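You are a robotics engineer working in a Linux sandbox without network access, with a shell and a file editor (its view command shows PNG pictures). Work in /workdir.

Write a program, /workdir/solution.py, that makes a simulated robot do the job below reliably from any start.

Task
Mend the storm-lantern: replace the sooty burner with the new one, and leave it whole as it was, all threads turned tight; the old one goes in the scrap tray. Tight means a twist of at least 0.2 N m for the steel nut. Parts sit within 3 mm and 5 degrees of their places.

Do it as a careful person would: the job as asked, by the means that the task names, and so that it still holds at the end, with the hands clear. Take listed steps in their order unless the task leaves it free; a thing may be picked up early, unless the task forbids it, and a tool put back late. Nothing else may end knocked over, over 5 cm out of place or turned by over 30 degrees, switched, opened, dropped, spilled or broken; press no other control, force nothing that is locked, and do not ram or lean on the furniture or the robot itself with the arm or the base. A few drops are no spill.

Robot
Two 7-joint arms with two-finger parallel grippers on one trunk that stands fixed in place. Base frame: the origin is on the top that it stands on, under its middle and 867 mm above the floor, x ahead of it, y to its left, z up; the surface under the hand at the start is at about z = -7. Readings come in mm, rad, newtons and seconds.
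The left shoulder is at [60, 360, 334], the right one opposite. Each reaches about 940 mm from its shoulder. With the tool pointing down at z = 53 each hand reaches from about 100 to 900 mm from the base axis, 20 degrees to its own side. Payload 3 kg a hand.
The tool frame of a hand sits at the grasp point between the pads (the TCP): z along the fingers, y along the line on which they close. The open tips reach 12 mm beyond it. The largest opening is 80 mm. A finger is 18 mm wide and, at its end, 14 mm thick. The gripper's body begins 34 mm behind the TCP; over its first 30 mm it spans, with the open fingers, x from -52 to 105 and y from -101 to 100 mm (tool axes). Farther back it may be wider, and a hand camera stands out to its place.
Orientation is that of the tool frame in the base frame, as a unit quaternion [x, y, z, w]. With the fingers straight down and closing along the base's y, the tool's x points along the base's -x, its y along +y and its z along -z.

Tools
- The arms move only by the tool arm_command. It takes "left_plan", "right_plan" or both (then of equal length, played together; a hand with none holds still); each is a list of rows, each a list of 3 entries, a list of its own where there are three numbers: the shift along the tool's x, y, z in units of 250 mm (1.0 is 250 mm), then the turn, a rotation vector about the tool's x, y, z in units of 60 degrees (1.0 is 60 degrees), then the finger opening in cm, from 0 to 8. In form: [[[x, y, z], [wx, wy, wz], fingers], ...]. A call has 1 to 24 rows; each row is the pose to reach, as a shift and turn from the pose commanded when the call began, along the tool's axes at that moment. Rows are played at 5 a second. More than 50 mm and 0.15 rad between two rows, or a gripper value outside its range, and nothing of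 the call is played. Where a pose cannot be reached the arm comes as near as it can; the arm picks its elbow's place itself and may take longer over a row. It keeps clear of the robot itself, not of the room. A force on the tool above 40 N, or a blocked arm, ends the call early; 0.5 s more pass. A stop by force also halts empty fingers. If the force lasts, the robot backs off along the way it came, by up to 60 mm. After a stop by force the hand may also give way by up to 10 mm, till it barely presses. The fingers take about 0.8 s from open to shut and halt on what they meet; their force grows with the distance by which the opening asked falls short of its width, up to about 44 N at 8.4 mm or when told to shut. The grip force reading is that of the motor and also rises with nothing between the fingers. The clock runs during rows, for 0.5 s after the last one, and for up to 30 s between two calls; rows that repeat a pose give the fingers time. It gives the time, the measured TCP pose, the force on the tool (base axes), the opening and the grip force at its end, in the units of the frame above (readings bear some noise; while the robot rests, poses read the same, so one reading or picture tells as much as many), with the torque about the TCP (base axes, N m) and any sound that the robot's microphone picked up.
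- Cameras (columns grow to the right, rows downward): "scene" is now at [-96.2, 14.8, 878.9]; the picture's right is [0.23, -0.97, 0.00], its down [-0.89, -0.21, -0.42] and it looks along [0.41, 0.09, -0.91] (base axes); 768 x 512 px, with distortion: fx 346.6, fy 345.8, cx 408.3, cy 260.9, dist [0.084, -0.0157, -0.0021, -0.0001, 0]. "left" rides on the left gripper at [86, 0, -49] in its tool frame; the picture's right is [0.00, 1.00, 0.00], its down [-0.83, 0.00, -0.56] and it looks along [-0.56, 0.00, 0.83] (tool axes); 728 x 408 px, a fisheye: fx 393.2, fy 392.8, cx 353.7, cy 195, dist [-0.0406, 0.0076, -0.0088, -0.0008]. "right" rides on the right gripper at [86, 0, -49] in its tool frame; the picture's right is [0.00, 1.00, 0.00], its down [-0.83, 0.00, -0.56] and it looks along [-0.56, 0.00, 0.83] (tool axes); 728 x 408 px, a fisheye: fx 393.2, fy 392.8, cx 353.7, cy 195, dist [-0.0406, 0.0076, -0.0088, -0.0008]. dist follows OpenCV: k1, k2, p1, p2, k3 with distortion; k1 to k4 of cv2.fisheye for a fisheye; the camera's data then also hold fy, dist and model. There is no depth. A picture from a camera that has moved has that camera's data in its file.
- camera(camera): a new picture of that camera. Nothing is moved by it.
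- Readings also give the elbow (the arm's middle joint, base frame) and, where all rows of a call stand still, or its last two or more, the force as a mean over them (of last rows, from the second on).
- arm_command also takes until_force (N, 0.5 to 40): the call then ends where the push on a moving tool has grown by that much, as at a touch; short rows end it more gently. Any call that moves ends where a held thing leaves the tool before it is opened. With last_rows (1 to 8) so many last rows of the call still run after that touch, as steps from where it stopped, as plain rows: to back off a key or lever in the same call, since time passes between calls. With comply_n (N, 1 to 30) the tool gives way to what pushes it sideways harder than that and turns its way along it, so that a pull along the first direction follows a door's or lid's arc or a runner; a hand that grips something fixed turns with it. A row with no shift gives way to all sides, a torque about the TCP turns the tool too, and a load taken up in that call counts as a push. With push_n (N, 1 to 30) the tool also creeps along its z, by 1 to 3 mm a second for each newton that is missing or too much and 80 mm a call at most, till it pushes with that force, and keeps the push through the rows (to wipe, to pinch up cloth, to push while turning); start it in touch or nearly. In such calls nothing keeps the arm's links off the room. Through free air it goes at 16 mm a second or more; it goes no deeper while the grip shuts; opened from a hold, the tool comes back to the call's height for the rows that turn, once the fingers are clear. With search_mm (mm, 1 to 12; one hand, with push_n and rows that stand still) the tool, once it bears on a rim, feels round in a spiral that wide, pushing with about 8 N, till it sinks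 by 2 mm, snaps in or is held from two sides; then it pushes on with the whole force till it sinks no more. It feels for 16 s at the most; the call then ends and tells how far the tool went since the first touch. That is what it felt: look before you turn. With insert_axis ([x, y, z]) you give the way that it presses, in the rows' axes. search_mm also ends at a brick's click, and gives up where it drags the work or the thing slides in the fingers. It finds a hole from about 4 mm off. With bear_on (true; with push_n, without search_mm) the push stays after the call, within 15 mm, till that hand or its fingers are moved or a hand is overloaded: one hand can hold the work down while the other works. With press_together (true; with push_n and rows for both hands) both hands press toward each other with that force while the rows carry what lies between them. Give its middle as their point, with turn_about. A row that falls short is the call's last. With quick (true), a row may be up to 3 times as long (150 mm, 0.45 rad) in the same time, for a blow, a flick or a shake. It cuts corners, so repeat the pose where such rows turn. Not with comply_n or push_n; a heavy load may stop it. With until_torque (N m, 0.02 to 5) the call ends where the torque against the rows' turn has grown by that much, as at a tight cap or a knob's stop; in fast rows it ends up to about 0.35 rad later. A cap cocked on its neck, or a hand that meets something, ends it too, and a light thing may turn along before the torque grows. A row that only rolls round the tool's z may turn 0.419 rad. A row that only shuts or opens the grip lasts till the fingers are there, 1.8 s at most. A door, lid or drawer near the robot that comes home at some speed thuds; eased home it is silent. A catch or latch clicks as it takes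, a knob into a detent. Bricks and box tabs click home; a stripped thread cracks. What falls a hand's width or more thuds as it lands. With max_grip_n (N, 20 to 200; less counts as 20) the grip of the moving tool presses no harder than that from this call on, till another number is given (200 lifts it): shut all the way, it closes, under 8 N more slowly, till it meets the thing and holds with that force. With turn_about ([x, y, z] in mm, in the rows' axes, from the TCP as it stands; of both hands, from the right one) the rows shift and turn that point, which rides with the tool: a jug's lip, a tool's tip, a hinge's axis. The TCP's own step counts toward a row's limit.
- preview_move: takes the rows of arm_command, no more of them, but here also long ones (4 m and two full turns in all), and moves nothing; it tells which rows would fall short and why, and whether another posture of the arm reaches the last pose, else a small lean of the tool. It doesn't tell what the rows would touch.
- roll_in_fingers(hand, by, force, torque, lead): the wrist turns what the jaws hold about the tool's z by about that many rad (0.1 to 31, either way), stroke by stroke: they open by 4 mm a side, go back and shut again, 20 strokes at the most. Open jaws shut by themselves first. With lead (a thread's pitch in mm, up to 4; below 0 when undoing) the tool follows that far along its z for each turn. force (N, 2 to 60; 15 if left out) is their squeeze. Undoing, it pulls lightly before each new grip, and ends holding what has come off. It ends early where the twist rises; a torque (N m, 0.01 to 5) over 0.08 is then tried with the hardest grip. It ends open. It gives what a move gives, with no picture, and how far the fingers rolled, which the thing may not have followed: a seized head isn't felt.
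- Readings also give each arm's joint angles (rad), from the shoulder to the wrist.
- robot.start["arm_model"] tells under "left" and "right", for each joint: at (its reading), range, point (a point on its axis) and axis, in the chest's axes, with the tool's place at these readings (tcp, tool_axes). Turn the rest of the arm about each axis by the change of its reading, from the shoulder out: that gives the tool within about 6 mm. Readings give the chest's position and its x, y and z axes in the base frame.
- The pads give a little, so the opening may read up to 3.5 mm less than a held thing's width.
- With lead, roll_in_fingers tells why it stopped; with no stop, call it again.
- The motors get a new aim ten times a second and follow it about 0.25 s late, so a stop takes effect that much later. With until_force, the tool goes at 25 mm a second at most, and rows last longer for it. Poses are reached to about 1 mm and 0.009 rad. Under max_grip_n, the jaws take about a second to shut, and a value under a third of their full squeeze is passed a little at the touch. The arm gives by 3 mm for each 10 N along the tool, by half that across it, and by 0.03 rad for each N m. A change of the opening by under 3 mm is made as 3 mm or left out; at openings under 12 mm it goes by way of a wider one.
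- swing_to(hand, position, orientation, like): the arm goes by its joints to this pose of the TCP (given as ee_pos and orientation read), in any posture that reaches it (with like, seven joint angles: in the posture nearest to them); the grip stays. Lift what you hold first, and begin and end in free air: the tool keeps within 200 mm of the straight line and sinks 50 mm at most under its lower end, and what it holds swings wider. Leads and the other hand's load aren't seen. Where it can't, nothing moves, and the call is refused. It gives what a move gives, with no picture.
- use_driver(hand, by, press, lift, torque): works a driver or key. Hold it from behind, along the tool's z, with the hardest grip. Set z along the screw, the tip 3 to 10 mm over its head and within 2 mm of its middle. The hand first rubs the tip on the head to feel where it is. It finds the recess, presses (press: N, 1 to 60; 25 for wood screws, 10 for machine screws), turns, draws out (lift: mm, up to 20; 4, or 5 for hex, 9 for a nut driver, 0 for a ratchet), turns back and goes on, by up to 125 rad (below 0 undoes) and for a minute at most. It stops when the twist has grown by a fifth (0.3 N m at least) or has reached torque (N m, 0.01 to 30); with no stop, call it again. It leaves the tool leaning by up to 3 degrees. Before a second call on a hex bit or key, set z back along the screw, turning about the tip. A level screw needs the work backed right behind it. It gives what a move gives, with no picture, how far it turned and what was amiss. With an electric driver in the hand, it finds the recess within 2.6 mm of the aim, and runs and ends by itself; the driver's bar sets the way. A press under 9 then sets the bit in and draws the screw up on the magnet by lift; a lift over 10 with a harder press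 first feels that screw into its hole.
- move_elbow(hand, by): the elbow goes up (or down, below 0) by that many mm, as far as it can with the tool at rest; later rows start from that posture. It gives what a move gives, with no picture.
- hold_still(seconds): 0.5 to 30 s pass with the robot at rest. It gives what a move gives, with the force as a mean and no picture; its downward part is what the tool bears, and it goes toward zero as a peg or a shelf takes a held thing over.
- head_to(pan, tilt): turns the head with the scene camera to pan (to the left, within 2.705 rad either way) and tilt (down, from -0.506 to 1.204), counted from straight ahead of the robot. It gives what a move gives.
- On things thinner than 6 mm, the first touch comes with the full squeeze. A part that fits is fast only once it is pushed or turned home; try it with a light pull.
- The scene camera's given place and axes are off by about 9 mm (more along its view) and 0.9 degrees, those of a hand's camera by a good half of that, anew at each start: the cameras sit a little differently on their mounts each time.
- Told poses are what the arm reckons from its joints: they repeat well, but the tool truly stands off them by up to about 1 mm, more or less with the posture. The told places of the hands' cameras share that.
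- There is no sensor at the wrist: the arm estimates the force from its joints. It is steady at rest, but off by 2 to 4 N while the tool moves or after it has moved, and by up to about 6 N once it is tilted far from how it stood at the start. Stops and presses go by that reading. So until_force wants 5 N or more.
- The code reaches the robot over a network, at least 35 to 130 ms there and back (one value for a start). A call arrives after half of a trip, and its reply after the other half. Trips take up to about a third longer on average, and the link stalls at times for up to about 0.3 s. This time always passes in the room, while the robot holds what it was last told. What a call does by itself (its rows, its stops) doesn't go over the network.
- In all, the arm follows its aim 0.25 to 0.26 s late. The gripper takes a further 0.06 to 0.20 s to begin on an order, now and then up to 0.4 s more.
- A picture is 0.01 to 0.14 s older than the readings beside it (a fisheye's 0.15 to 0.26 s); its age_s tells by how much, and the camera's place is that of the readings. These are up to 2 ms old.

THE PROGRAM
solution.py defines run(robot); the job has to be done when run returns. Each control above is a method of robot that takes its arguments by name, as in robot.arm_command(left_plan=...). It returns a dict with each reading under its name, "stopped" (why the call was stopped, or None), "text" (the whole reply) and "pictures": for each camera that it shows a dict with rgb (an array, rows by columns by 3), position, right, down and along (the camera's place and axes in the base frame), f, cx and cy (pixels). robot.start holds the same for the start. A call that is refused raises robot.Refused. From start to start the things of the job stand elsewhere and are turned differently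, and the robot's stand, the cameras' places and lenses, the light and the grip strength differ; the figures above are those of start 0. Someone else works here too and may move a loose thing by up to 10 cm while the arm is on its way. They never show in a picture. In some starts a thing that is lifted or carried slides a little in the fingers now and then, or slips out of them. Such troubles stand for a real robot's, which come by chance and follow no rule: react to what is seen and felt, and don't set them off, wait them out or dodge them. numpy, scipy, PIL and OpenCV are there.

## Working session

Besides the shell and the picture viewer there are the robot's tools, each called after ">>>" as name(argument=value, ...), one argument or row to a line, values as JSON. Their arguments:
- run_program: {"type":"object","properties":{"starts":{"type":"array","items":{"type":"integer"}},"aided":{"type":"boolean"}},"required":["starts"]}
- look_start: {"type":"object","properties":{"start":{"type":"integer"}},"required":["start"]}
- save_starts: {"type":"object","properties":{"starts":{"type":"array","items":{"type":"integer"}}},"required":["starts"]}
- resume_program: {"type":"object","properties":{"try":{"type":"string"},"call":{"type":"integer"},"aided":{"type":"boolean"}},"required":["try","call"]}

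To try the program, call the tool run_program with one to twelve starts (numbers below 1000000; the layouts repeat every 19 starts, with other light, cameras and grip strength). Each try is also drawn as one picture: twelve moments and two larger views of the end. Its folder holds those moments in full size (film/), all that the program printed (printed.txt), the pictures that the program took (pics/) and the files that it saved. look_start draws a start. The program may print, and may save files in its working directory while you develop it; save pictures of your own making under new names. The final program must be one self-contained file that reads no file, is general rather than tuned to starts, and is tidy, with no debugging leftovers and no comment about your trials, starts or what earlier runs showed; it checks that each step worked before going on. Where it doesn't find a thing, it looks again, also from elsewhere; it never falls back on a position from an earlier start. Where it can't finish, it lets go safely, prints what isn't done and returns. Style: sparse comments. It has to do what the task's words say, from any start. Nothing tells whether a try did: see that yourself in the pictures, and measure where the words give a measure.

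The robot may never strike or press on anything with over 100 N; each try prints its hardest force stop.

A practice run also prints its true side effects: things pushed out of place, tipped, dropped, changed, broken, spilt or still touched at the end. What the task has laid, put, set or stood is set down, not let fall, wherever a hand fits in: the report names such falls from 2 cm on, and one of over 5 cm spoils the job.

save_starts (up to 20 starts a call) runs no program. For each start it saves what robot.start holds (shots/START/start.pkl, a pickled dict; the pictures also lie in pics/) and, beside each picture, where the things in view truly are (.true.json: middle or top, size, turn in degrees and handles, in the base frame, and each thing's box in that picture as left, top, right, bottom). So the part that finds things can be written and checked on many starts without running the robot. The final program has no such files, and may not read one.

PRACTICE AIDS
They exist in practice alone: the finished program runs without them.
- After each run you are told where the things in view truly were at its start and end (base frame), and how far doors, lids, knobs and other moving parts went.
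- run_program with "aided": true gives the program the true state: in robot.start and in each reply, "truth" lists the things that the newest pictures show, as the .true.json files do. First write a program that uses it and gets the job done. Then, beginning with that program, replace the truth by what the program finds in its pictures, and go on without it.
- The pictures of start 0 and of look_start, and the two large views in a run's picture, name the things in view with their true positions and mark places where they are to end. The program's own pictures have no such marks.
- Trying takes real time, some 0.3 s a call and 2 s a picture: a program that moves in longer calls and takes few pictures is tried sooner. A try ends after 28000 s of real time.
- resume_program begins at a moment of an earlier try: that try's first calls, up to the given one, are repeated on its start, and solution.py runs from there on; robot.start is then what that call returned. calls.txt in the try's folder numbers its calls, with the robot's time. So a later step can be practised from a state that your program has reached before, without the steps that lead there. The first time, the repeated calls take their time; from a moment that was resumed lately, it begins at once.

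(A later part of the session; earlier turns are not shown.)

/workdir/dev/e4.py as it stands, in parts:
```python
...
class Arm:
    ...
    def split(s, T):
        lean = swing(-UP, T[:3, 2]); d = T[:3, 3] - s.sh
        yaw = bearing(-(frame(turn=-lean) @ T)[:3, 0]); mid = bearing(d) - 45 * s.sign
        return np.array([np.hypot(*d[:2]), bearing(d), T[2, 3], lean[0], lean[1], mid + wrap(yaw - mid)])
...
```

View /workdir/dev/m134.png

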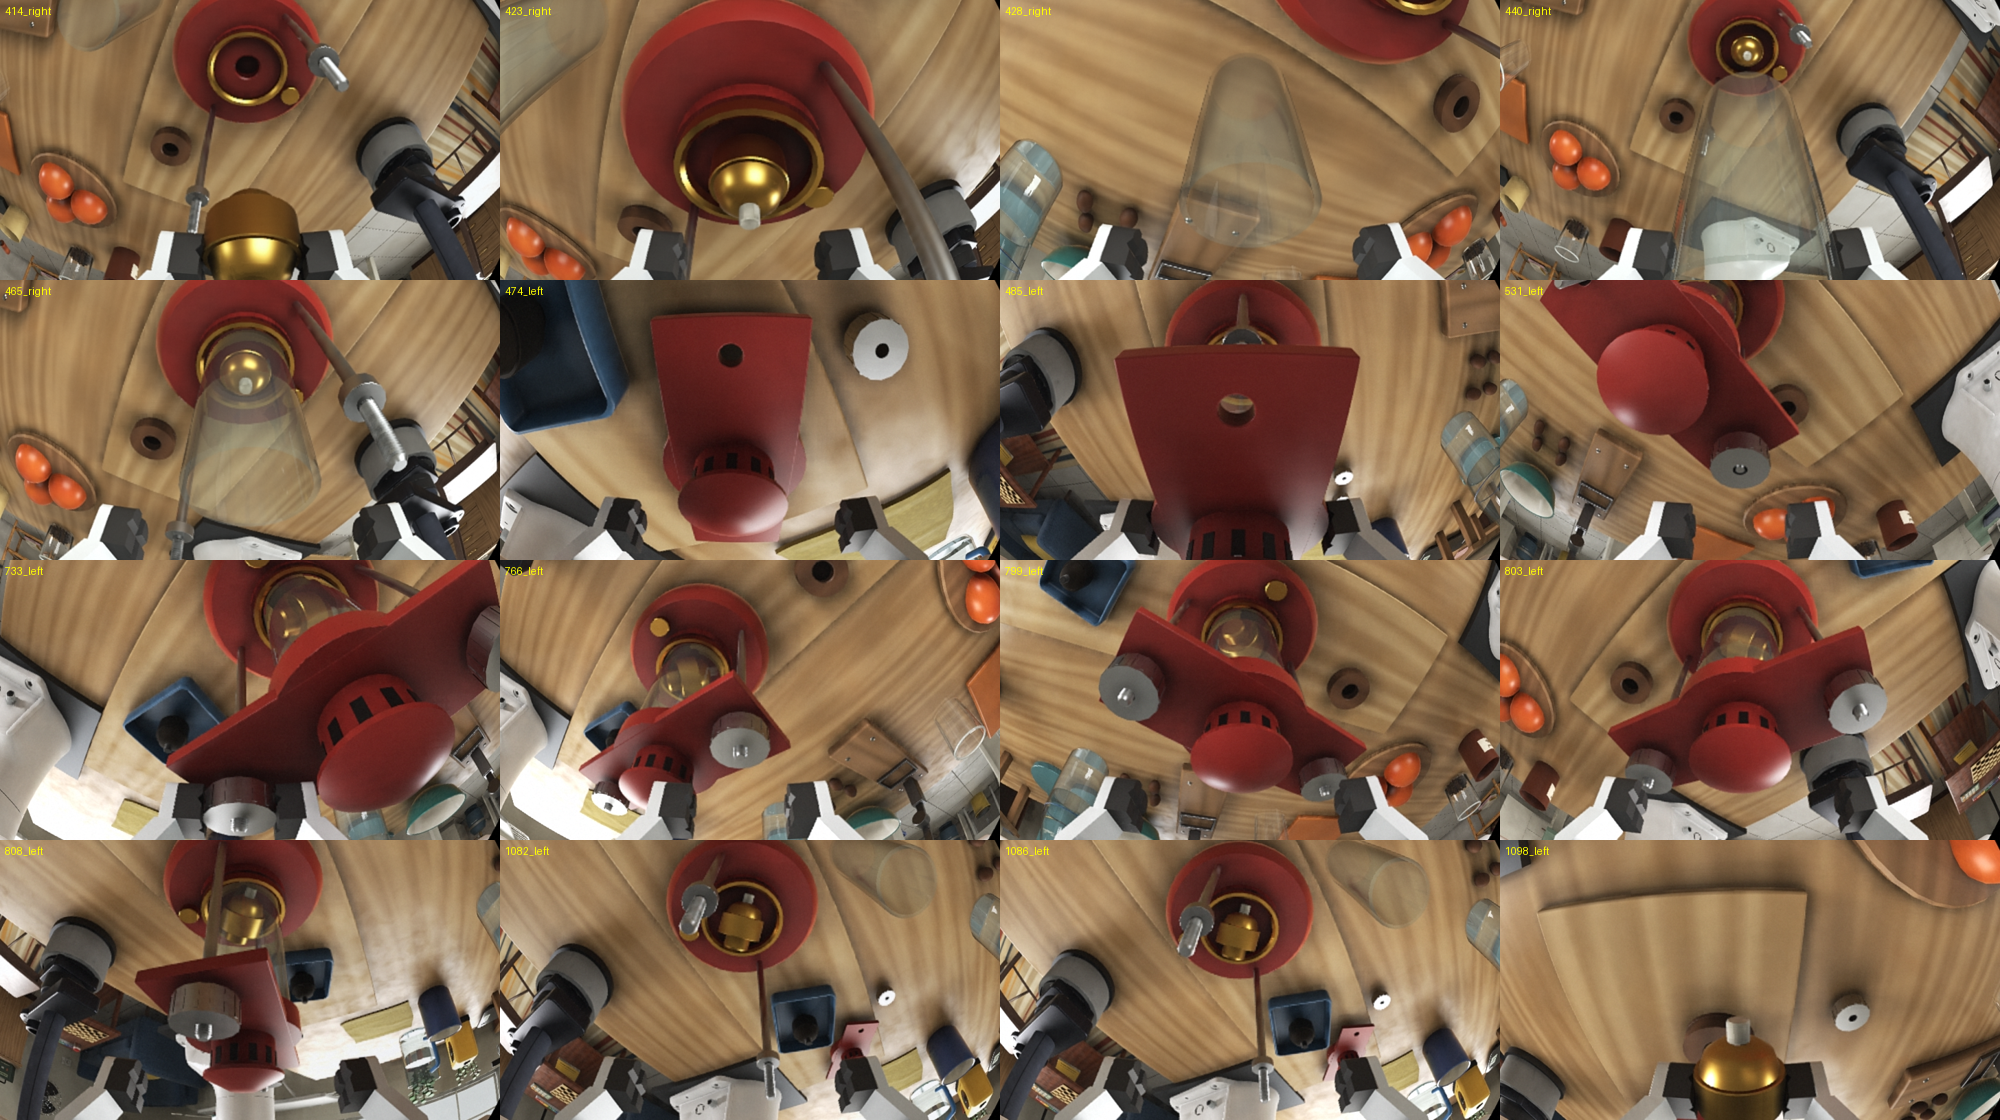

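```bash
cd /workdir && python - <<'E'
from PIL import Image, ImageDraw
ns='492 510 512 517 520 531 540 551 565 575 584 594 621 623 629 636 638 649 663 671 680 696 706 716 725 733'.split()
W=Image.new('RGB',(4*500,7*280))
for i,n in enumerate(ns):
    im=Image.open(f'runs/047_start134/pics/{n}_left.png').convert('RGB').resize((500,280))
    ImageDraw.Draw(im).text((5,5),n,fill='yellow')
    W.paste(im,(i%4*500,i//4*280))
W.save('dev/m134.png')
E
cat src/c_arm.py
```

```text
# ---------------------------------------------------------------- arms

# The hand as blocks in the tool's frame: middle, half size, corner radius. The first is a finger.
HAND = np.array([(0, 7.25, -12, 9.5, 7.25, 22.5, 0), (0, 0, -44, 23, 101, 10, 8), (0, 0, -82, 32, 103, 28, 15),
                 (-38, 0, -64, 14, 17, 19, 0), (86, 0, -54, 20, 16, 24, 0), (50, 0, -70, 30, 9, 15, 0),
                 (0, 0, -123, 45, 45, 13, 45), (0, 0, -215, 90, 90, 80, 90)])
CORNERS = np.concatenate([block[:3] + block[3:6] * list(product((-1, 1), repeat=3)) for block in HAND])
# Points of the hand that keep away from the other arm, and the cost of a pose that barely does.
SPINE, CRAMPED = ((0, 0, -90), (0, 0, 0), (0, 0, -220), (0, 70, -70), (0, -70, -70), (105, 0, -54)), 40
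# The wrist and forearm as rows of balls: distance up the forearm, sideways spread, radius.
LINKS = (0, 85, 66), (90, 70, 62), (180, 40, 65)
# The robot's two pedestals and its mast.
TRUNK = np.concatenate([lathe(None, *((r, z) for z in range(0, 450, 25))).points[::4] + (x, y, 0)
                        for x, y, r in ((60, 360, 68), (60, -360, 68), (0, 0, 40))])


def hand_gaps(pose, opening, points, blocks=HAND):
    """The distance from each block of the hand to the nearest of the points."""
    local = carry(inv(pose), points)
    local = np.r_[local[(np.abs(local[:, :2]) < 170).all(1) & (local[:, 2] < 150)], [(0, 0, 500)]]
    local = np.repeat(local[None], len(blocks), 0)
    local[0, :, 1] = np.abs(local[0, :, 1]) - opening / 2 - .665 * np.clip(-5 - local[0, :, 2], 0, 20)
    out = np.abs(local - blocks[:, None, :3]) - blocks[:, None, 3:6]
    side = norm(np.maximum(out[..., :2] + blocks[:, None, 6:], 0), axis=2) - blocks[:, 6:]
    return np.hypot(np.maximum(side, 0), np.maximum(out[..., 2], 0)).min(1)


def laden(points):
    """The hand's blocks and one more round the points of its load."""
    return np.r_[HAND, [(*(points.max(0) + points.min(0)) / 2, *np.ptp(points, axis=0) / 2, 0)]]


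class Arm:
    def __init__(self, robot, side):
        self.robot, self.side, self.sign = robot, side, 1 if side == 'left' else -1
        self.shoulder = np.array([60., 360 * self.sign, 334])
        self.rest, self.parked = hand_pose((380, 770 * self.sign, 450), 40 * self.sign), False
        self.read(robot.start)
        self.aim, self.gap, self.load, self.grasp = self.world, 80, None, None
        self.target, self.refused, self.shortfalls = self.rest, [], 0
        picture = robot.start['pictures'][side]
        told = frame(picture['position'], rotvec(np.array([picture[k] for k in ('right', 'down', 'along')]).T))
        self.camera = Body([], inv(self.world) @ told, self)

    def read(self, reply):
        turn = Rotation.from_quat(reply[self.side + '_orientation']).as_rotvec(degrees=True)
        self.world = frame(reply[self.side + '_ee_pos'], turn)
        self.opening, self.joints = reply[self.side + '_grip_width'], reply[self.side + '_joint angles']
        self.twist, self.elbow = reply[self.side + '_ft_torque'][2], reply[self.side + '_elbow'] - self.shoulder

    def posture(self, pose):
        """With the elbow up: the wrist's centre from the shoulder, the forearm's way, the way on to the hand."""
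        axis = pose[:3, 2]
        wrist = pose[:3, 3] - 207 * axis - self.shoulder
        offset = outward = unit(wrist * (1, 1, 0))
        for _ in range(3):
            centre = wrist - 88 * offset
            span = norm(centre)
            dip = np.arccos(min((span ** 2 + 47624) / (785.6 * span), 1)) + .21 - np.arcsin(centre[2] / span)
            forearm = unit(centre * (1, 1, 0)) * np.cos(dip) - UP * np.sin(dip)
            offset = unit(forearm + outward - axis * (axis @ (forearm + outward)))
        return centre, forearm, offset

    def strain(self, pose):
        """How awkward the pose is; infinite where it is out of reach."""
        centre, forearm, offset = self.posture(pose)
        span, roll = norm(centre), wrap(bearing(-offset @ pose[:3, :2]) + 45 * self.sign)
        across = unit(np.array([-centre[1], centre[0], 0]))
        kinked = pose[:3, 2] @ np.cross(across, forearm) < .4 * abs(pose[:3, 2] @ across) - .15
        fold = 209 - np.hypot(norm(centre[:2]), max(centre[2], 0))
        if kinked or fold > 0 or span > 712 or abs(roll) > 148:
            return np.inf
        room = norm(carry(pose, SPINE)[:, :2] - self.shoulder[:2] * (1, -1), axis=1)
        cramp = 0 if room[0] > max(215 - pose[2, 3] / 6, 180) else CRAMPED if room.min() > 146 else np.inf
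        return ((span - 450) / 240) ** 4 + 10 * np.exp(fold / 20) + (roll / 150) ** 4 + 6 * norm(pose[:2, 2]) + cramp

    def link_gap(self, pose, points):
        centre, forearm, offset = self.posture(pose)
        sides = np.outer((-1, 0, 1), np.cross(pose[:3, 2], offset))
        return min(cdist(self.shoulder + centre - up * forearm + spread * sides, points).min(initial=1e3) - radius
                   for up, spread, radius in LINKS)

    def polar(self, pose):
        lean, out = swing(-UP, pose[:3, 2]), pose[:3, 3] - self.shoulder
        yaw, middle = bearing(-(frame(turn=-lean) @ pose)[:3, 0]), bearing(out) - 45 * self.sign
        return np.array([norm(out[:2]), bearing(out), pose[2, 3], *lean[:2], middle + wrap(yaw - middle)])

    def path(self, start, *goals, step=45, turn=8):
        """Poses that lead round the arm's own base and keep the wrist within its range."""
        poses = []
        for a, b in zip((start,) + goals, goals):
            first, last, farthest = self.polar(a), self.polar(b), max(a[0, 3], b[0, 3], 400)
            count, excess = 1, 1
            while excess >= 1:
                count = int(np.ceil(count * excess))
                leg = [a]
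                for radius, azimuth, z, *lean, yaw in np.linspace(first, last, count + 1)[1:]:
                    x, y, _ = carry(frame(self.shoulder, UP * azimuth), (radius, 0, 0))
                    leg.append(frame((min(x, farthest), y, z), (*lean, 0)) @ hand_pose((0, 0, 0), yaw))
                excess = (np.array([apart(p, q) for p, q in zip(leg, leg[1:])]) / (step, turn)).max() - 1e-6
            poses += leg[1:]
        return poses

    def plan(self, poses):
        moves = [inv(self.aim) @ pose for pose in poses]
        rows = [[(move[:3, 3] / 250).tolist(), (rotvec(move) / 60).tolist(), self.gap / 10] for move in moves]
        return {self.side + '_plan': rows}

    def can_reach(self, *goals):
        try:
            reply = self.robot.preview_move(**self.plan(self.path(self.aim, *goals, step=180, turn=45)))
        except self.robot.Refused:
            return False
        return 'fall short' not in reply['text']

    def refuse(self, trouble):
        self.refused.append(self.target)
        raise Setback(trouble)

    def play(self, poses, **options):
        """Run through the poses; tell whether an expected touch ended it."""
        for k in range(0, len(poses), 24):
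            rows = poses[k:k + 24]
            reply = self.robot.arm_command(**self.plan(rows), **options)
            self.read(reply)
            self.shortfalls = self.shortfalls + 1 if 'out of reach' in reply['text'] else 0
            trouble = reply['stopped'] or ('a pose was out of reach' if self.shortfalls else '')
            touched = 'as much as was asked' in trouble
            if touched:
                way = unit(rows[-1][:3, 3] - self.aim[:3, 3])
                self.aim = frame(way * (way @ (self.world - rows[-1])[:3, 3])) @ rows[-1]
            else:
                self.aim = self.world if trouble else rows[-1]
            if 'left the tool' in trouble:
                self.read(self.robot.hold_still(seconds=1))
            if self.load and self.opening < self.load.width - 5:
                raise Setback(f'the {self.load.name} left the fingers')
            if touched:
                return True
            if trouble:
                self.refuse(trouble)
        return False

    def move(self, *goals, step=45, turn=8, **options):
        return self.play(self.path(self.aim, *goals, step=step, turn=turn) + [goals[-1]], **options)

    def repose(self, pose, like):
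        """Go to a pose close by, in the posture nearest to these joint angles."""
        with suppress(self.robot.Refused):
            reply = self.robot.swing_to(hand=self.side, position=pose[:3, 3].tolist(), like=[float(q) for q in like],
                                        orientation=Rotation.from_matrix(pose[:3, :3]).as_quat().tolist())
            self.read(reply)
            self.aim = self.world if reply['stopped'] else pose
            if reply['stopped']:
                raise Setback(reply['stopped'])

    def straighten(self, leeway):
        """Bring the elbow back over the line from the shoulder to the wrist; tell whether it is near that."""
        out = unit(self.posture(self.aim)[0] * (1, 1, 0))
        if abs(self.joints[2]) > leeway:
            clear = raised(self.aim, 40)  # the hand dips while the posture changes
            if self.aim[2, 3] < 300 and self.can_reach(clear):
                self.move(clear)
            for stages in range(int(abs(self.joints[2]) / .6) + 1, 0, -1):
                like = np.array(self.joints)
                like[[0, 2]] += ((-self.sign * np.radians(bearing(out)), 0) - like[[0, 2]]) / stages
                self.repose(self.aim, like)
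        return abs(self.joints[2]) < .9 or abs(np.cross(out, self.elbow)[2]) < 130

    def draw_back(self):
        """Go straight back and up, away from the tall things at the far side of the table."""
        shift = np.array([min(380 - self.aim[0, 3], 0), 0, max(450 - self.aim[2, 3], 0)])
        self.play([frame(shift * k / 12) @ self.aim for k in range(1, 13)])

    def tuck(self):
        """Turn the shoulder out of the other arm's way."""
        self.repose(self.rest, (.6, -.5, -1.25, 1.9, -.45, 1.45, .2))
        self.parked = True

    def creep(self, goal, step=5):
        """A slow move on which nothing should be met."""
        start = self.aim
        if self.move(goal, step=step, until_force=12):
            self.move(start, step=10)
            self.refuse('the hand met something')

    def settle(self, goal):
        """Come down to a pose in steps, taking out the error that the joints' friction leaves."""
        for height in (6, 3, 0):
            self.move(raised(goal, height))
            error = (self.world - self.aim)[:3, 3]
            self.aim = frame(error) @ self.aim
            if norm(error[:2]) < .3:
                break

    def revolve(self, angle, rise=0., turn=23.8):
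        """Turn about the vertical through the grasp point."""
        count = int(abs(angle) / (turn if self.aim[2, 2] < -.9999 else min(turn, 8))) + 1
        poses = [raised(turned(self.aim, angle * k / count), rise * k / count) for k in range(1, count + 1)]
        self.play(poses + poses[-1:])

    def fingers(self, gap, **options):
        self.gap = gap
        self.play([self.aim] * 2, **options)

    def grip(self, part, squeeze=None):
        gap = self.gap
        self.fingers(part.width - 14, max_grip_n=squeeze or part.squeeze)
        if not -3.5 < self.opening - part.width < (16 if part.lost else 3.5):
            self.fingers(gap)
            raise Setback(f'the fingers did not close on the {part.name}')

    def hold(self, part):
        part.attach(self)
        if part.round:
            part.pose = part.pose @ frame(turn=UP * (bearing(part.pose[1]) - 90))
        part.pose[1, 3] = 0
        self.load, self.grasp, part.dropped = part, part.pose, False

    def let_go(self, home):
        part, self.load = self.load, None
        part.attach(home)
        part.topple()
        self.fingers(float(np.clip(self.opening + 8, part.gap, 80)))

    def recover(self):
        """After a setback: give up a load that is gone, and let go of what isn't a load."""
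        if self.load and self.opening < self.load.width - 5:
            self.load.lost = self.load.dropped = True
            self.let_go(None)
        if self.load is None and self.gap < self.opening - 3:
            self.fingers(min(self.opening + 10, 80))
            self.move(backed(self.aim, 36), step=15)

    def snap(self):
        return View(self.robot.camera(camera=self.side)['pictures'][self.side], self.world, self.camera, self.opening)
```

View /workdir/dev/m134.png

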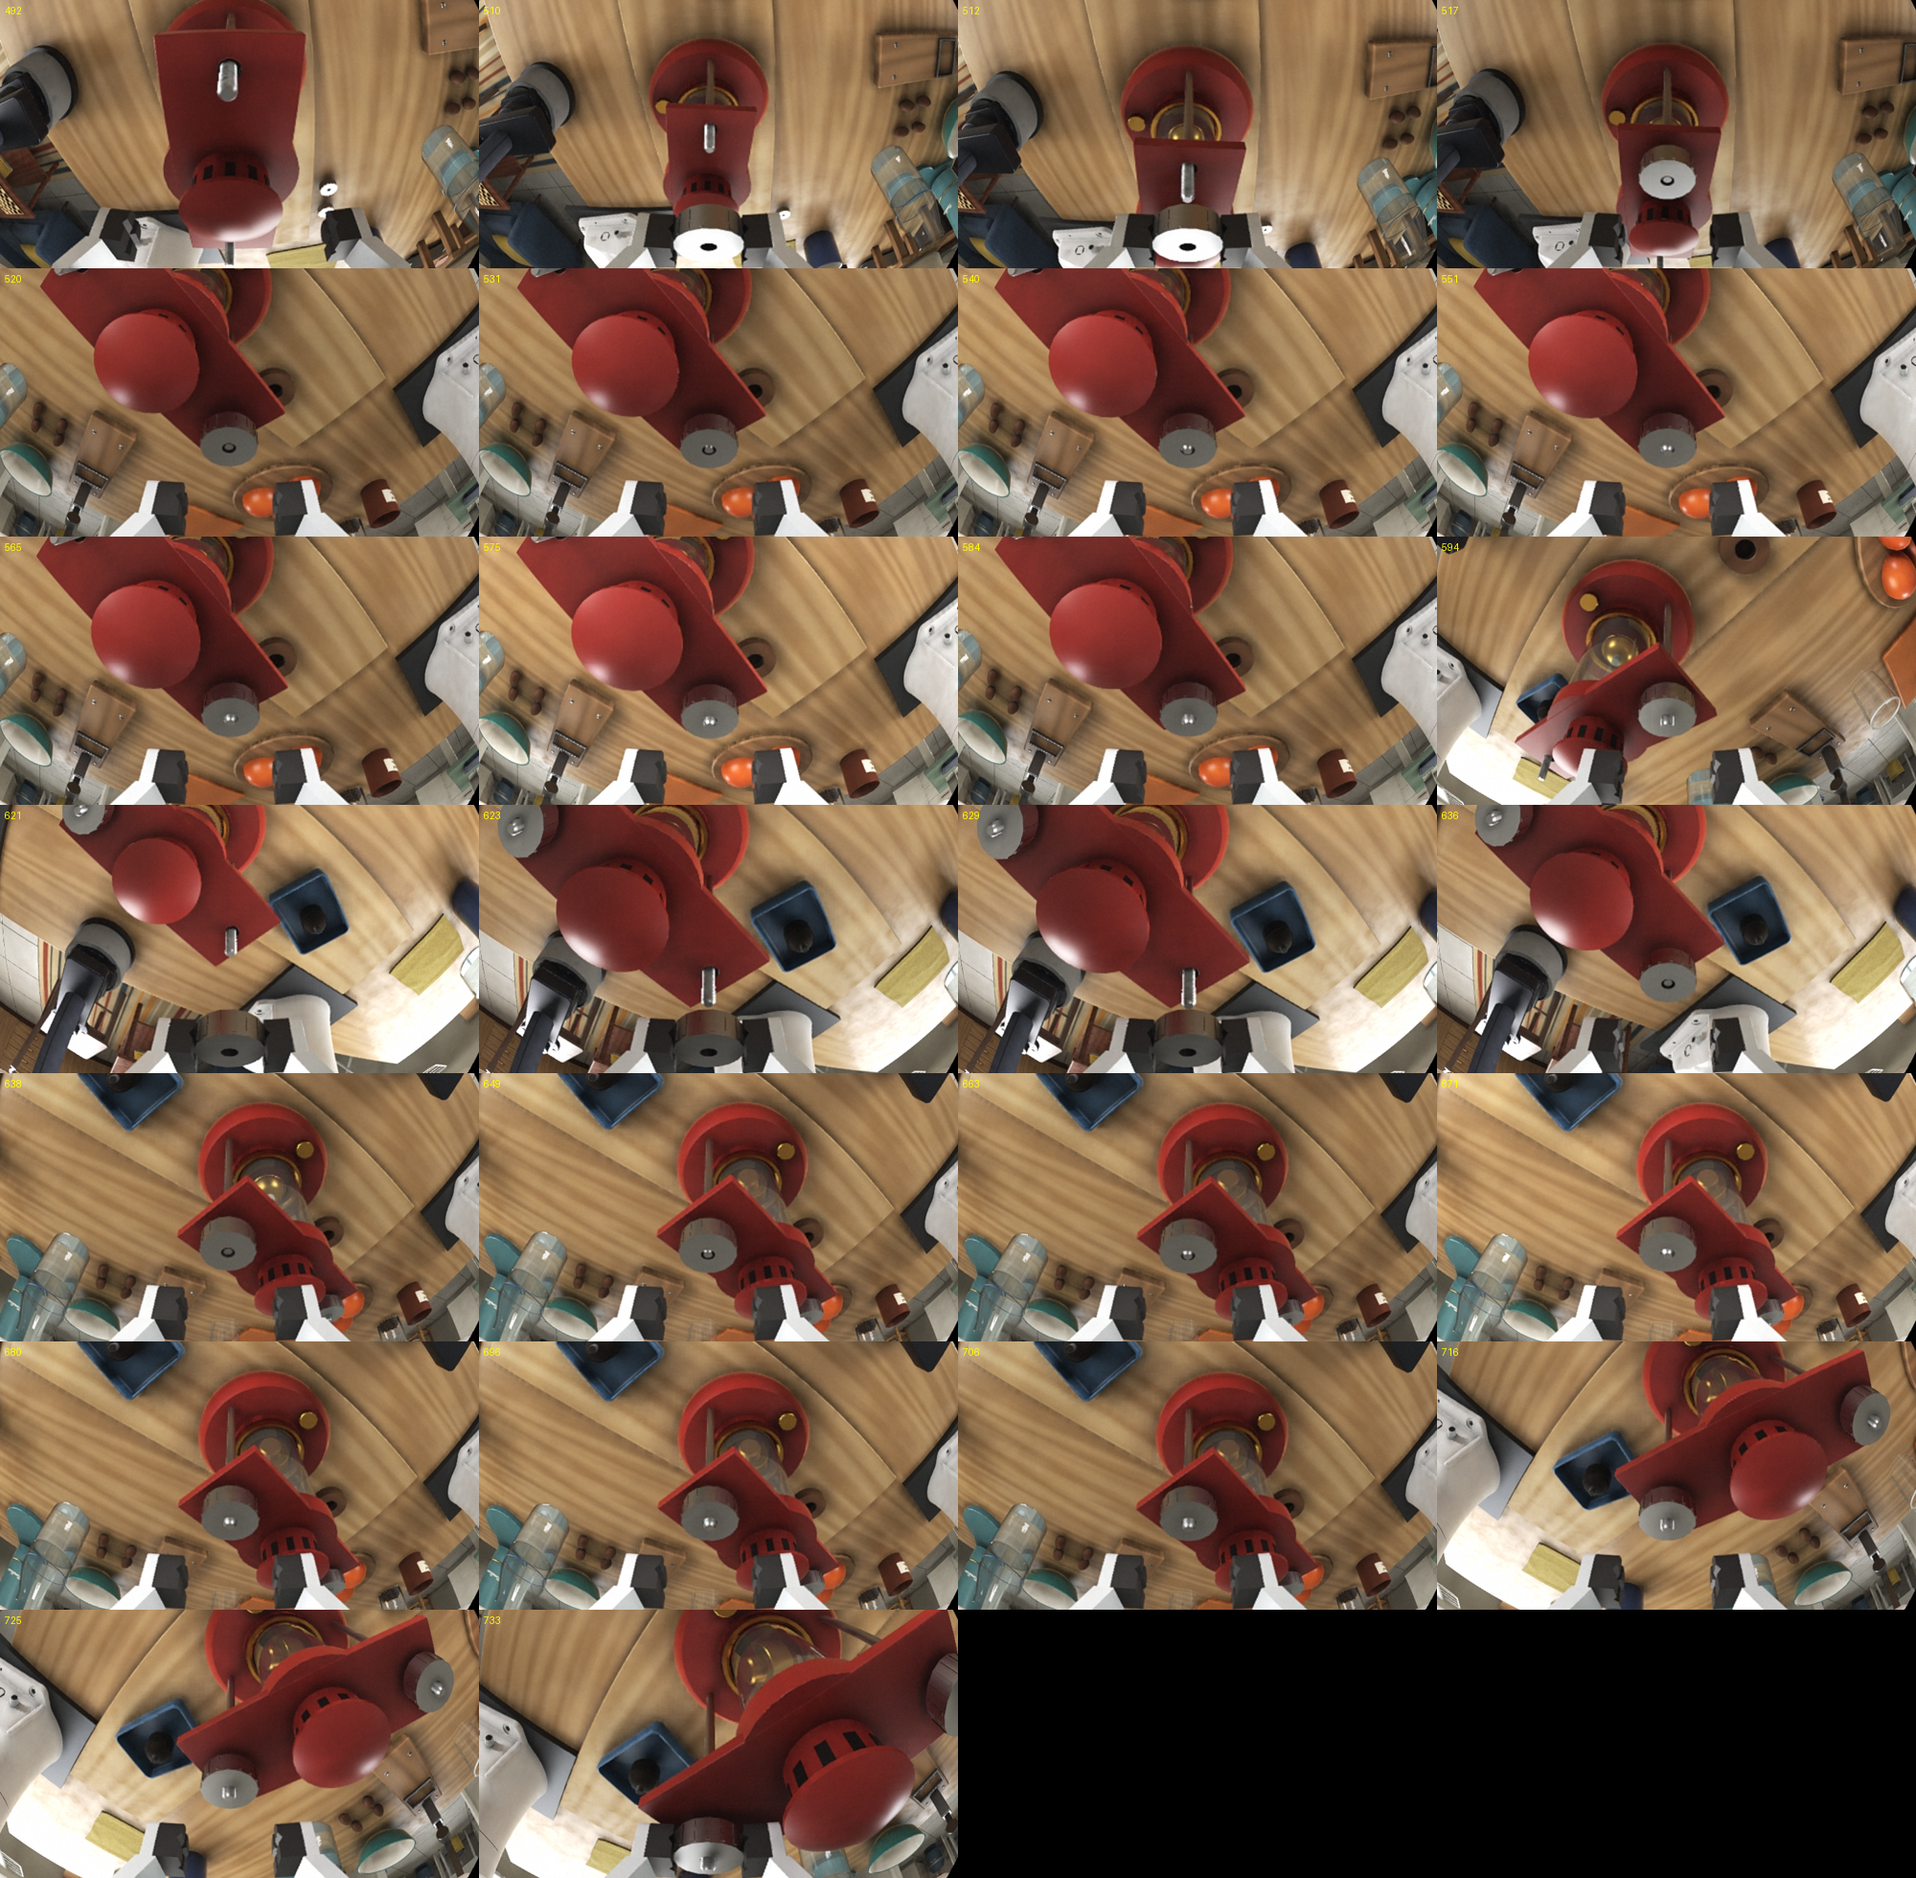

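```bash
cd /workdir && ls -d runs/*start102*; cat runs/032_start102/printed.txt | head -30; ls runs/032_start102/pics | grep png | sort -n | tr '\n' ' '
```

```text
runs/032_start102
runs/035_start102
runs/036_start102
runs/037_start102
The new burner is out of its socket: opening the lantern again
Trying again: the nut has not followed its thread
Trying again: the lantern is not where it was
Trying again: the nut has not followed its thread
Trying again: no hand can get at the new burner
Trying again: no hand can get at the new burner
Trying again: no hand can get at the new burner
The lantern is mended
000_left.png 000_right.png 000_scene.png 009_left.png 013_left.png 022_right.png 026_right.png 034_left.png 042_left.png 046_left.png 049_left.png 053_left.png 056_left.png 064_right.png 067_right.png 071_right.png 080_right.png 084_right.png 089_right.png 100_left.png 106_left.png 118_left.png 129_left.png 140_left.png 152_left.png 163_left.png 174_left.png 185_left.png 195_left.png 204_left.png 210_left.png 215_left.png 221_left.png 232_left.png 241_left.png 252_left.png 261_left.png 272_left.png 280_left.png 291_left.png 302_left.png 310_left.png 321_left.png 326_left.png 330_left.png 332_left.png 337_left.png 343_left.png 348_left.png 352_left.png 354_left.png 361_left.png 367_left.png 372_left.png 376_left.png 378_left.png 386_left.png 391_left.png 396_left.png 401_left.png 411_left.png 413_left.png 420_left.png 425_left.png 435_left.png 437_left.png 442_left.png 447_left.png 456_left.png 458_left.png 465_left.png 470_left.png 480_left.png 482_left.png 489_left.png 491_left.png 500_left.png 511_left.png 521_left.png 536_left.png 547_left.png 557_left.png 571_left.png 586_left.png 594_left.png 596_left.png 604_left.png 606_left.png 616_left.png 625_left.png 637_left.png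 646_left.png 654_left.png 662_left.png 671_left.png 679_left.png 687_left.png 693_left.png 695_left.png 697_left.png 699_left.png 702_left.png 704_left.png 706_left.png 708_left.png 710_left.png 712_left.png 714_left.png 716_left.png 718_left.png 721_left.png 730_left.png 738_left.png 740_left.png 742_left.png 744_left.png 746_left.png 748_left.png 750_left.png 752_left.png 755_left.png 757_left.png 759_left.png 761_left.png 763_left.png 765_left.png 767_left.png 770_left.png 773_left.png 781_left.png 783_left.png 785_left.png 787_left.png 789_left.png 791_left.png 793_left.png 795_left.png 797_left.png 799_left.png 801_left.png 803_left.png 805_left.png 807_left.png 809_left.png 813_left.png 820_left.png 825_left.png 830_left.png 836_left.png 846_left.png 857_left.png 863_left.png 873_left.png 882_left.png 892_left.png 903_left.png 911_left.png 921_left.png 929_left.png 937_left.png 945_left.png 950_left.png 954_left.png 957_left.png 963_left.png 973_left.png 981_left.png 989_left.png 995_left.png 1000_left.png 1008_left.png 1016_left.png 1026_left.png 1037_left.png 1047_left.png 1057_left.png 1067_left.png 1075_left.png 1086_left.png 1091_left.png 1095_left.png 1097_left.png 1103_left.png 1108_left.png 1113_left.png 1117_left.png 1119_left.png 1126_left.png 1131_left.png 1136_left.png 1141_left.png 1146_left.png 1158_left.png 1167_left.png 1173_left.png 1186_left.png 1191_left.png 1196_left.png 1207_left.png 1212_left.png 1217_left.png 1228_left.png 1233_left.png 1239_left.png 1248_left.png 1253_left.png 1261_right.png 1271_right.png 1276_right.png 1286_left.png 1296_left.png 1298_left.png 1305_left.png 1310_left.png 1319_left.png 1321_left.png 1328_left.png 1333_left.png 1344_left.png 1346_left.png 1353_left.png 1358_left.png 1367_left.png 1369_left.png 1376_left.png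 1378_left.png 1387_left.png 1398_left.png 1406_left.png 1421_left.png 1429_left.png 1440_left.png 1455_left.png 1465_left.png 1475_left.png 1477_left.png 1482_left.png 1484_left.png 1493_left.png 1502_left.png 1512_left.png 1523_left.png 1533_left.png 1543_left.png 1551_left.png 1560_left.png 1568_left.png 1570_left.png 1572_left.png 1574_left.png 1576_left.png 1578_left.png 1580_left.png 1582_left.png 1584_left.png 1586_left.png 1588_left.png 1590_left.png 1592_left.png 1595_left.png 1605_left.png 1611_left.png 1613_left.png 1615_left.png 1617_left.png 1619_left.png 1621_left.png 1623_left.png 1625_left.png 1627_left.png 1629_left.png 1631_left.png 1633_left.png 1635_left.png 1638_left.png 1643_left.png 
```

```bash
cd /workdir && sed -n 295,480p src/d_job.py
```

```text
        """Move a bigger part that keeps the hands from this one."""
        near = [other for other in self.others(part) if isinstance(other, Part) and other.base is None
                and other.width > part.width and norm((other.bulk - part.bulk)[:2]) < 130]
        grasps = self.grasps(part, part.world, near)
        if len(grasps) > len(self.grasps(part, part.world)):
            self.book(part, part.world, grasps)
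            self.take(min(near, key=lambda other: norm(other.bulk - part.bulk) - other.width))
            self.unload()

    def stuck(self, trouble):
        """With no way left, those that were given up get another chance."""
        for arm in self.arms:
            arm.refused.clear()
        raise Setback(trouble)

    def close_in(self, arm, part, hand):
        """Bring the open fingers round the part, looking from above what it stands on and from close by."""
        grasp, arm.gap = inv(part.world) @ hand, part.gap
        above = part.base.top - carry(part.pose, UP * part.height)[2] if part.base else 0
        for rise in (above + 5, 0) if above > 10 else (0,):
            self.travel(arm, raised(backed(part.world @ grasp, 36), rise), part.world @ grasp)
            self.watch(arm, part)
        arm.settle(backed(part.world @ grasp, 22))
        arm.creep(part.world @ grasp)

    def lift(self, arm, part):
        """Draw the gripped part up, and see that what it sat on stays behind."""
        home, start = part.base, arm.aim
        arm.hold(part)
        arm.move(raised(start, part.depth + 4) if home else raised(backed(start, 24), 8), step=4 if home else 8)
        views = [arm.snap()] if home else []
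        if in_sight(views, home, self.scene) > 40 and track(views, home, home.spread(3, .1), self.scene) < SURE:
            arm.move(start, step=4)
            self.release(arm, home)
            raise Setback(f'the {part.name} did not come free')

    def spare_places(self, part, tilt):
        """Poses for the part on free wood on or near the board, with their costs."""
        room = self.bench.room(self.others(part))
        spots, space = GRID[::5, ::5].reshape(-1, 2), room[::5, ::5].ravel()
        edge, foot = self.bench.overhang(spots), max(part.width, part.top * bool(tilt)) / 2
        costs = (norm(spots - part.centre[:2], axis=1) / 120 + (edge.clip(0) / 50) ** 1.5
                 + (25 + .7 * part.top + part.radius - space).clip(0) / 15)
        free = (spots[:, 0] > 170 + np.abs(spots[:, 1]).clip(0, 360) / 3) & (np.minimum(space, np.abs(edge)) > foot + 9)
        rests = [part.resting(tilt, yaw) for yaw in range(0, 360, 30)]
        for k, rest in product(np.flatnonzero(free)[costs[free].argsort()[:180]], rests):
            pose = frame((*spots[k], self.bench.level(spots[k]))) @ rest
            if sample(room, cells(carry(pose, part.cloud))[None]).min() > 10:
                yield costs[k] + apart(pose, part.world)[1] / 400, pose

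    def retakes(self, part, tilt, takers):
        """Costs, arms and grasps for taking the part again from that tilt; a lying one so that it can be stood up."""
        rest = part.resting(tilt, 0)
        grasps = [inv(rest) @ hand for bend, _, hands in part.holds(rest, 45) for hand in hands
                  if (tilt or not bend) and carry(hand, CORNERS)[:, 2].min() > 1.2]
        tilts = [part.least_tilt(grasp) for grasp in grasps]
        return [(2 * (then - min(tilts)) + (0 if tilt else takers.get(arm, np.inf)), arm, grasp)
                for (then, grasp), arm in product(zip(tilts, grasps), self.arms) if then < max(abs(tilt), 1)]

    def book(self, part, pose, grasps):
        """Keep other parts away from the room that this one and its best grasp need at that pose."""
        for _, hand in sorted(grasps.values(), key=FIRST)[:1]:
            self.booked.append((part, hand, laden(carry(inv(hand) @ pose, part.cloud))))

    def best_place(self, part, arm, grasp, takers):
        """The best place for a part that is held like that and is to be taken again: cost, pose, hand's pose."""
        points, best = self.obstacles(part), (np.inf, None, None)
        for tilt, leaving in part.set_downs(grasp):
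            if self.tilt_cost(tilt) > best[0]:
                break
            retakes = self.retakes(part, tilt, takers)
            for cost, pose in self.spare_places(part, tilt):
                cost += self.tilt_cost(tilt) + 40 * sum(max(apart(pose, used)) < 35 for used in self.detours)
                if cost < best[0]:
                    cost += self.choose([(0, arm, pose @ leaving)], part.gap, points)[0]
                if cost < best[0]:
                    cost += sum(60 / (1 + hand_gaps(hand, other.gap, carry(pose, part.cloud), blocks).min())
                                for other, hand, blocks in self.booked if other is not part)
                for spin in (0, 180) if part.lost else (0,):
                    if cost < best[0]:
                        options = [(extra, taker, turned(pose, spin) @ hand) for extra, taker, hand in retakes]
                        cost += min(self.choose(options, part.gap, points)[0], 80 + 3 * abs(tilt)) / 2
                if cost < best[0]:
                    best = cost, pose, pose @ leaving
        return best

    def set_aside(self, part, onward=None):
        """Put the held part where it can be taken again: by the same hand, or by one with an onward grasp."""
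        arm = part.base
        takers = {key[0]: cost for key, (cost, _) in sorted((onward or {}).items(), key=lambda item: -item[1][0])}
        takers = {taker: cost - min(takers.values()) for taker, cost in takers.items()} or {arm: 0}
        _, pose, hand = self.best_place(part, arm, inv(part.pose), takers)
        if pose is None:
            part.pose = arm.grasp  # the table will right a part that has swivelled
            self.stuck(f'there is no room for the {part.name}')
        self.detours.append(pose)
        self.set_down(part, hand, None)

    def set_down(self, part, hand, home):
        """Lower the part till it bears on the table or the tray."""
        arm, place = part.base, inv(world_of(home)) @ hand @ part.pose
        self.travel(arm, raised(hand, 70), hand)
        self.watch(arm, home or part)
        hand = world_of(home) @ place @ inv(part.pose)
        arm.move(raised(hand, 24), step=20)
        if not any(arm.move(raised(hand, z), step=step, until_force=7) for z, step in ((6, 1.8), (-15, .95))):
            arm.refuse(f'nothing took the weight of the {part.name}')
        # A touch that comes early by the same height twice in a row is the table's after all.
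        before, self.misfit = self.misfit, arm.world[2, 3] - hand[2, 3]
        if self.misfit > 3 and abs(self.misfit - before) > 2 and not part.lost:
            arm.move(raised(arm.aim, 20), step=10)
            arm.refuse(f'something lies under the {part.name}')
        self.release(arm, None)

    def release(self, arm, home):
        part = arm.load
        arm.let_go(home)
        arm.move(backed(arm.aim, 36), step=15)
        if not part.lost:
            self.watch(arm, part)


# ---------------------------------------------------------------- the job

TIGHT = 0.22  # N m


class Repair(Handler):
    def __init__(self, robot):
        lantern = self.lantern = Thing('lantern', TANK, 160)
        self.tray, self.nuts = Thing('scrap tray', TRAY), [Nut(lantern, x) for x in POSTS]
        self.hood = Part('hood', HOOD, lantern, (0, 0, 151.5), 26, 16.5, 16.5, 65, 80)
        self.chimney = Part('chimney', CHIMNEY, lantern, (0, 0, 49), 9, 101, 95, 55, 80, squeeze=20, tilts=(0, 90))
        self.sooty, self.new = (
            Part(name, burner(paint, wick), lantern, (0, 0, 39), 10, 32, 20, 33, 48, tilts=(0, 51, 90, 121))
            for name, paint, wick in (('sooty burner', 'soot', 'soot'), ('new burner', 'brass', 'white')))
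        fitted = [*self.nuts, self.hood, self.chimney, self.sooty]
        for part in fitted:
            part.pose, part.base, part.lost = raised(part.seat, -THREAD * (part in self.nuts)), self.lantern, False
        super().__init__(robot, [self.lantern, self.tray, self.new, *fitted])
        self.plans, self.setbacks = {}, (Setback, robot.Refused)

    def steps(self):
        yield 'draw the hands back', self.draw_back
        yield 'find the lantern, the tray and the new burner', self.get_bearings
        yield 'plan where to set things aside', self.allot
        yield 'get the new burner ready', self.prepare
        yield from self.opening()
        yield 'put the sooty burner in the scrap tray', self.scrap
        yield from self.closing()
        for _ in range(2):
            yield 'make sure that the new burner sits in its socket', self.review
        yield 'put the sooty burner back in the tray if it had to make way', self.scrap

    def opening(self):
        for nut in self.nuts:
            yield 'undo a nut and set it aside', partial(self.unscrew, nut)
        for part in (self.hood, self.chimney):
            yield f'take the {part.name} off', partial(self.remove, part)
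        for nut in self.nuts:
            yield 'pick up a nut that has fallen', partial(self.tidy, nut)

    def closing(self):
        for part in (self.new, self.chimney, self.hood):
            yield f'fit the {part.name}', partial(self.install, part)
        for nut in self.nuts:
            yield 'put a nut on and run it down', partial(self.run_down, nut)
        for nut in self.nuts[::-1]:
            yield 'tighten a nut', partial(self.tighten, nut)

    def attempt(self, step):
        """Repeat a step till it tells that it is done."""
        self.detours.clear()
        for arm in self.arms:
            arm.refused.clear()
        for _ in range(TRIES):
            try:
                for arm in self.arms:
                    arm.recover()
                for thing in self.things:
                    if thing.lost and thing.pose is not None and thing.base not in self.arms:
                        self.locate(thing)
                if step():
                    return
            except self.setbacks as trouble:
                print(f'Trying again: {trouble}')
```

```bash
cd /workdir && python - <<'E'
from PIL import Image, ImageDraw
ns='442 465 482 489 491 500 511 521 536 547 557 571 594 596 604 606 616 625 637 646 654 662 671 679'.split()
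W=Image.new('RGB',(4*500,6*280))
for i,n in enumerate(ns):
    im=Image.open(f'runs/032_start102/pics/{n}_left.png').convert('RGB').resize((500,280))
    ImageDraw.Draw(im).text((5,5),n,fill='yellow')
    W.paste(im,(i%4*500,i//4*280))
W.save('dev/m102.png')
E
```

```text
(no output)
```

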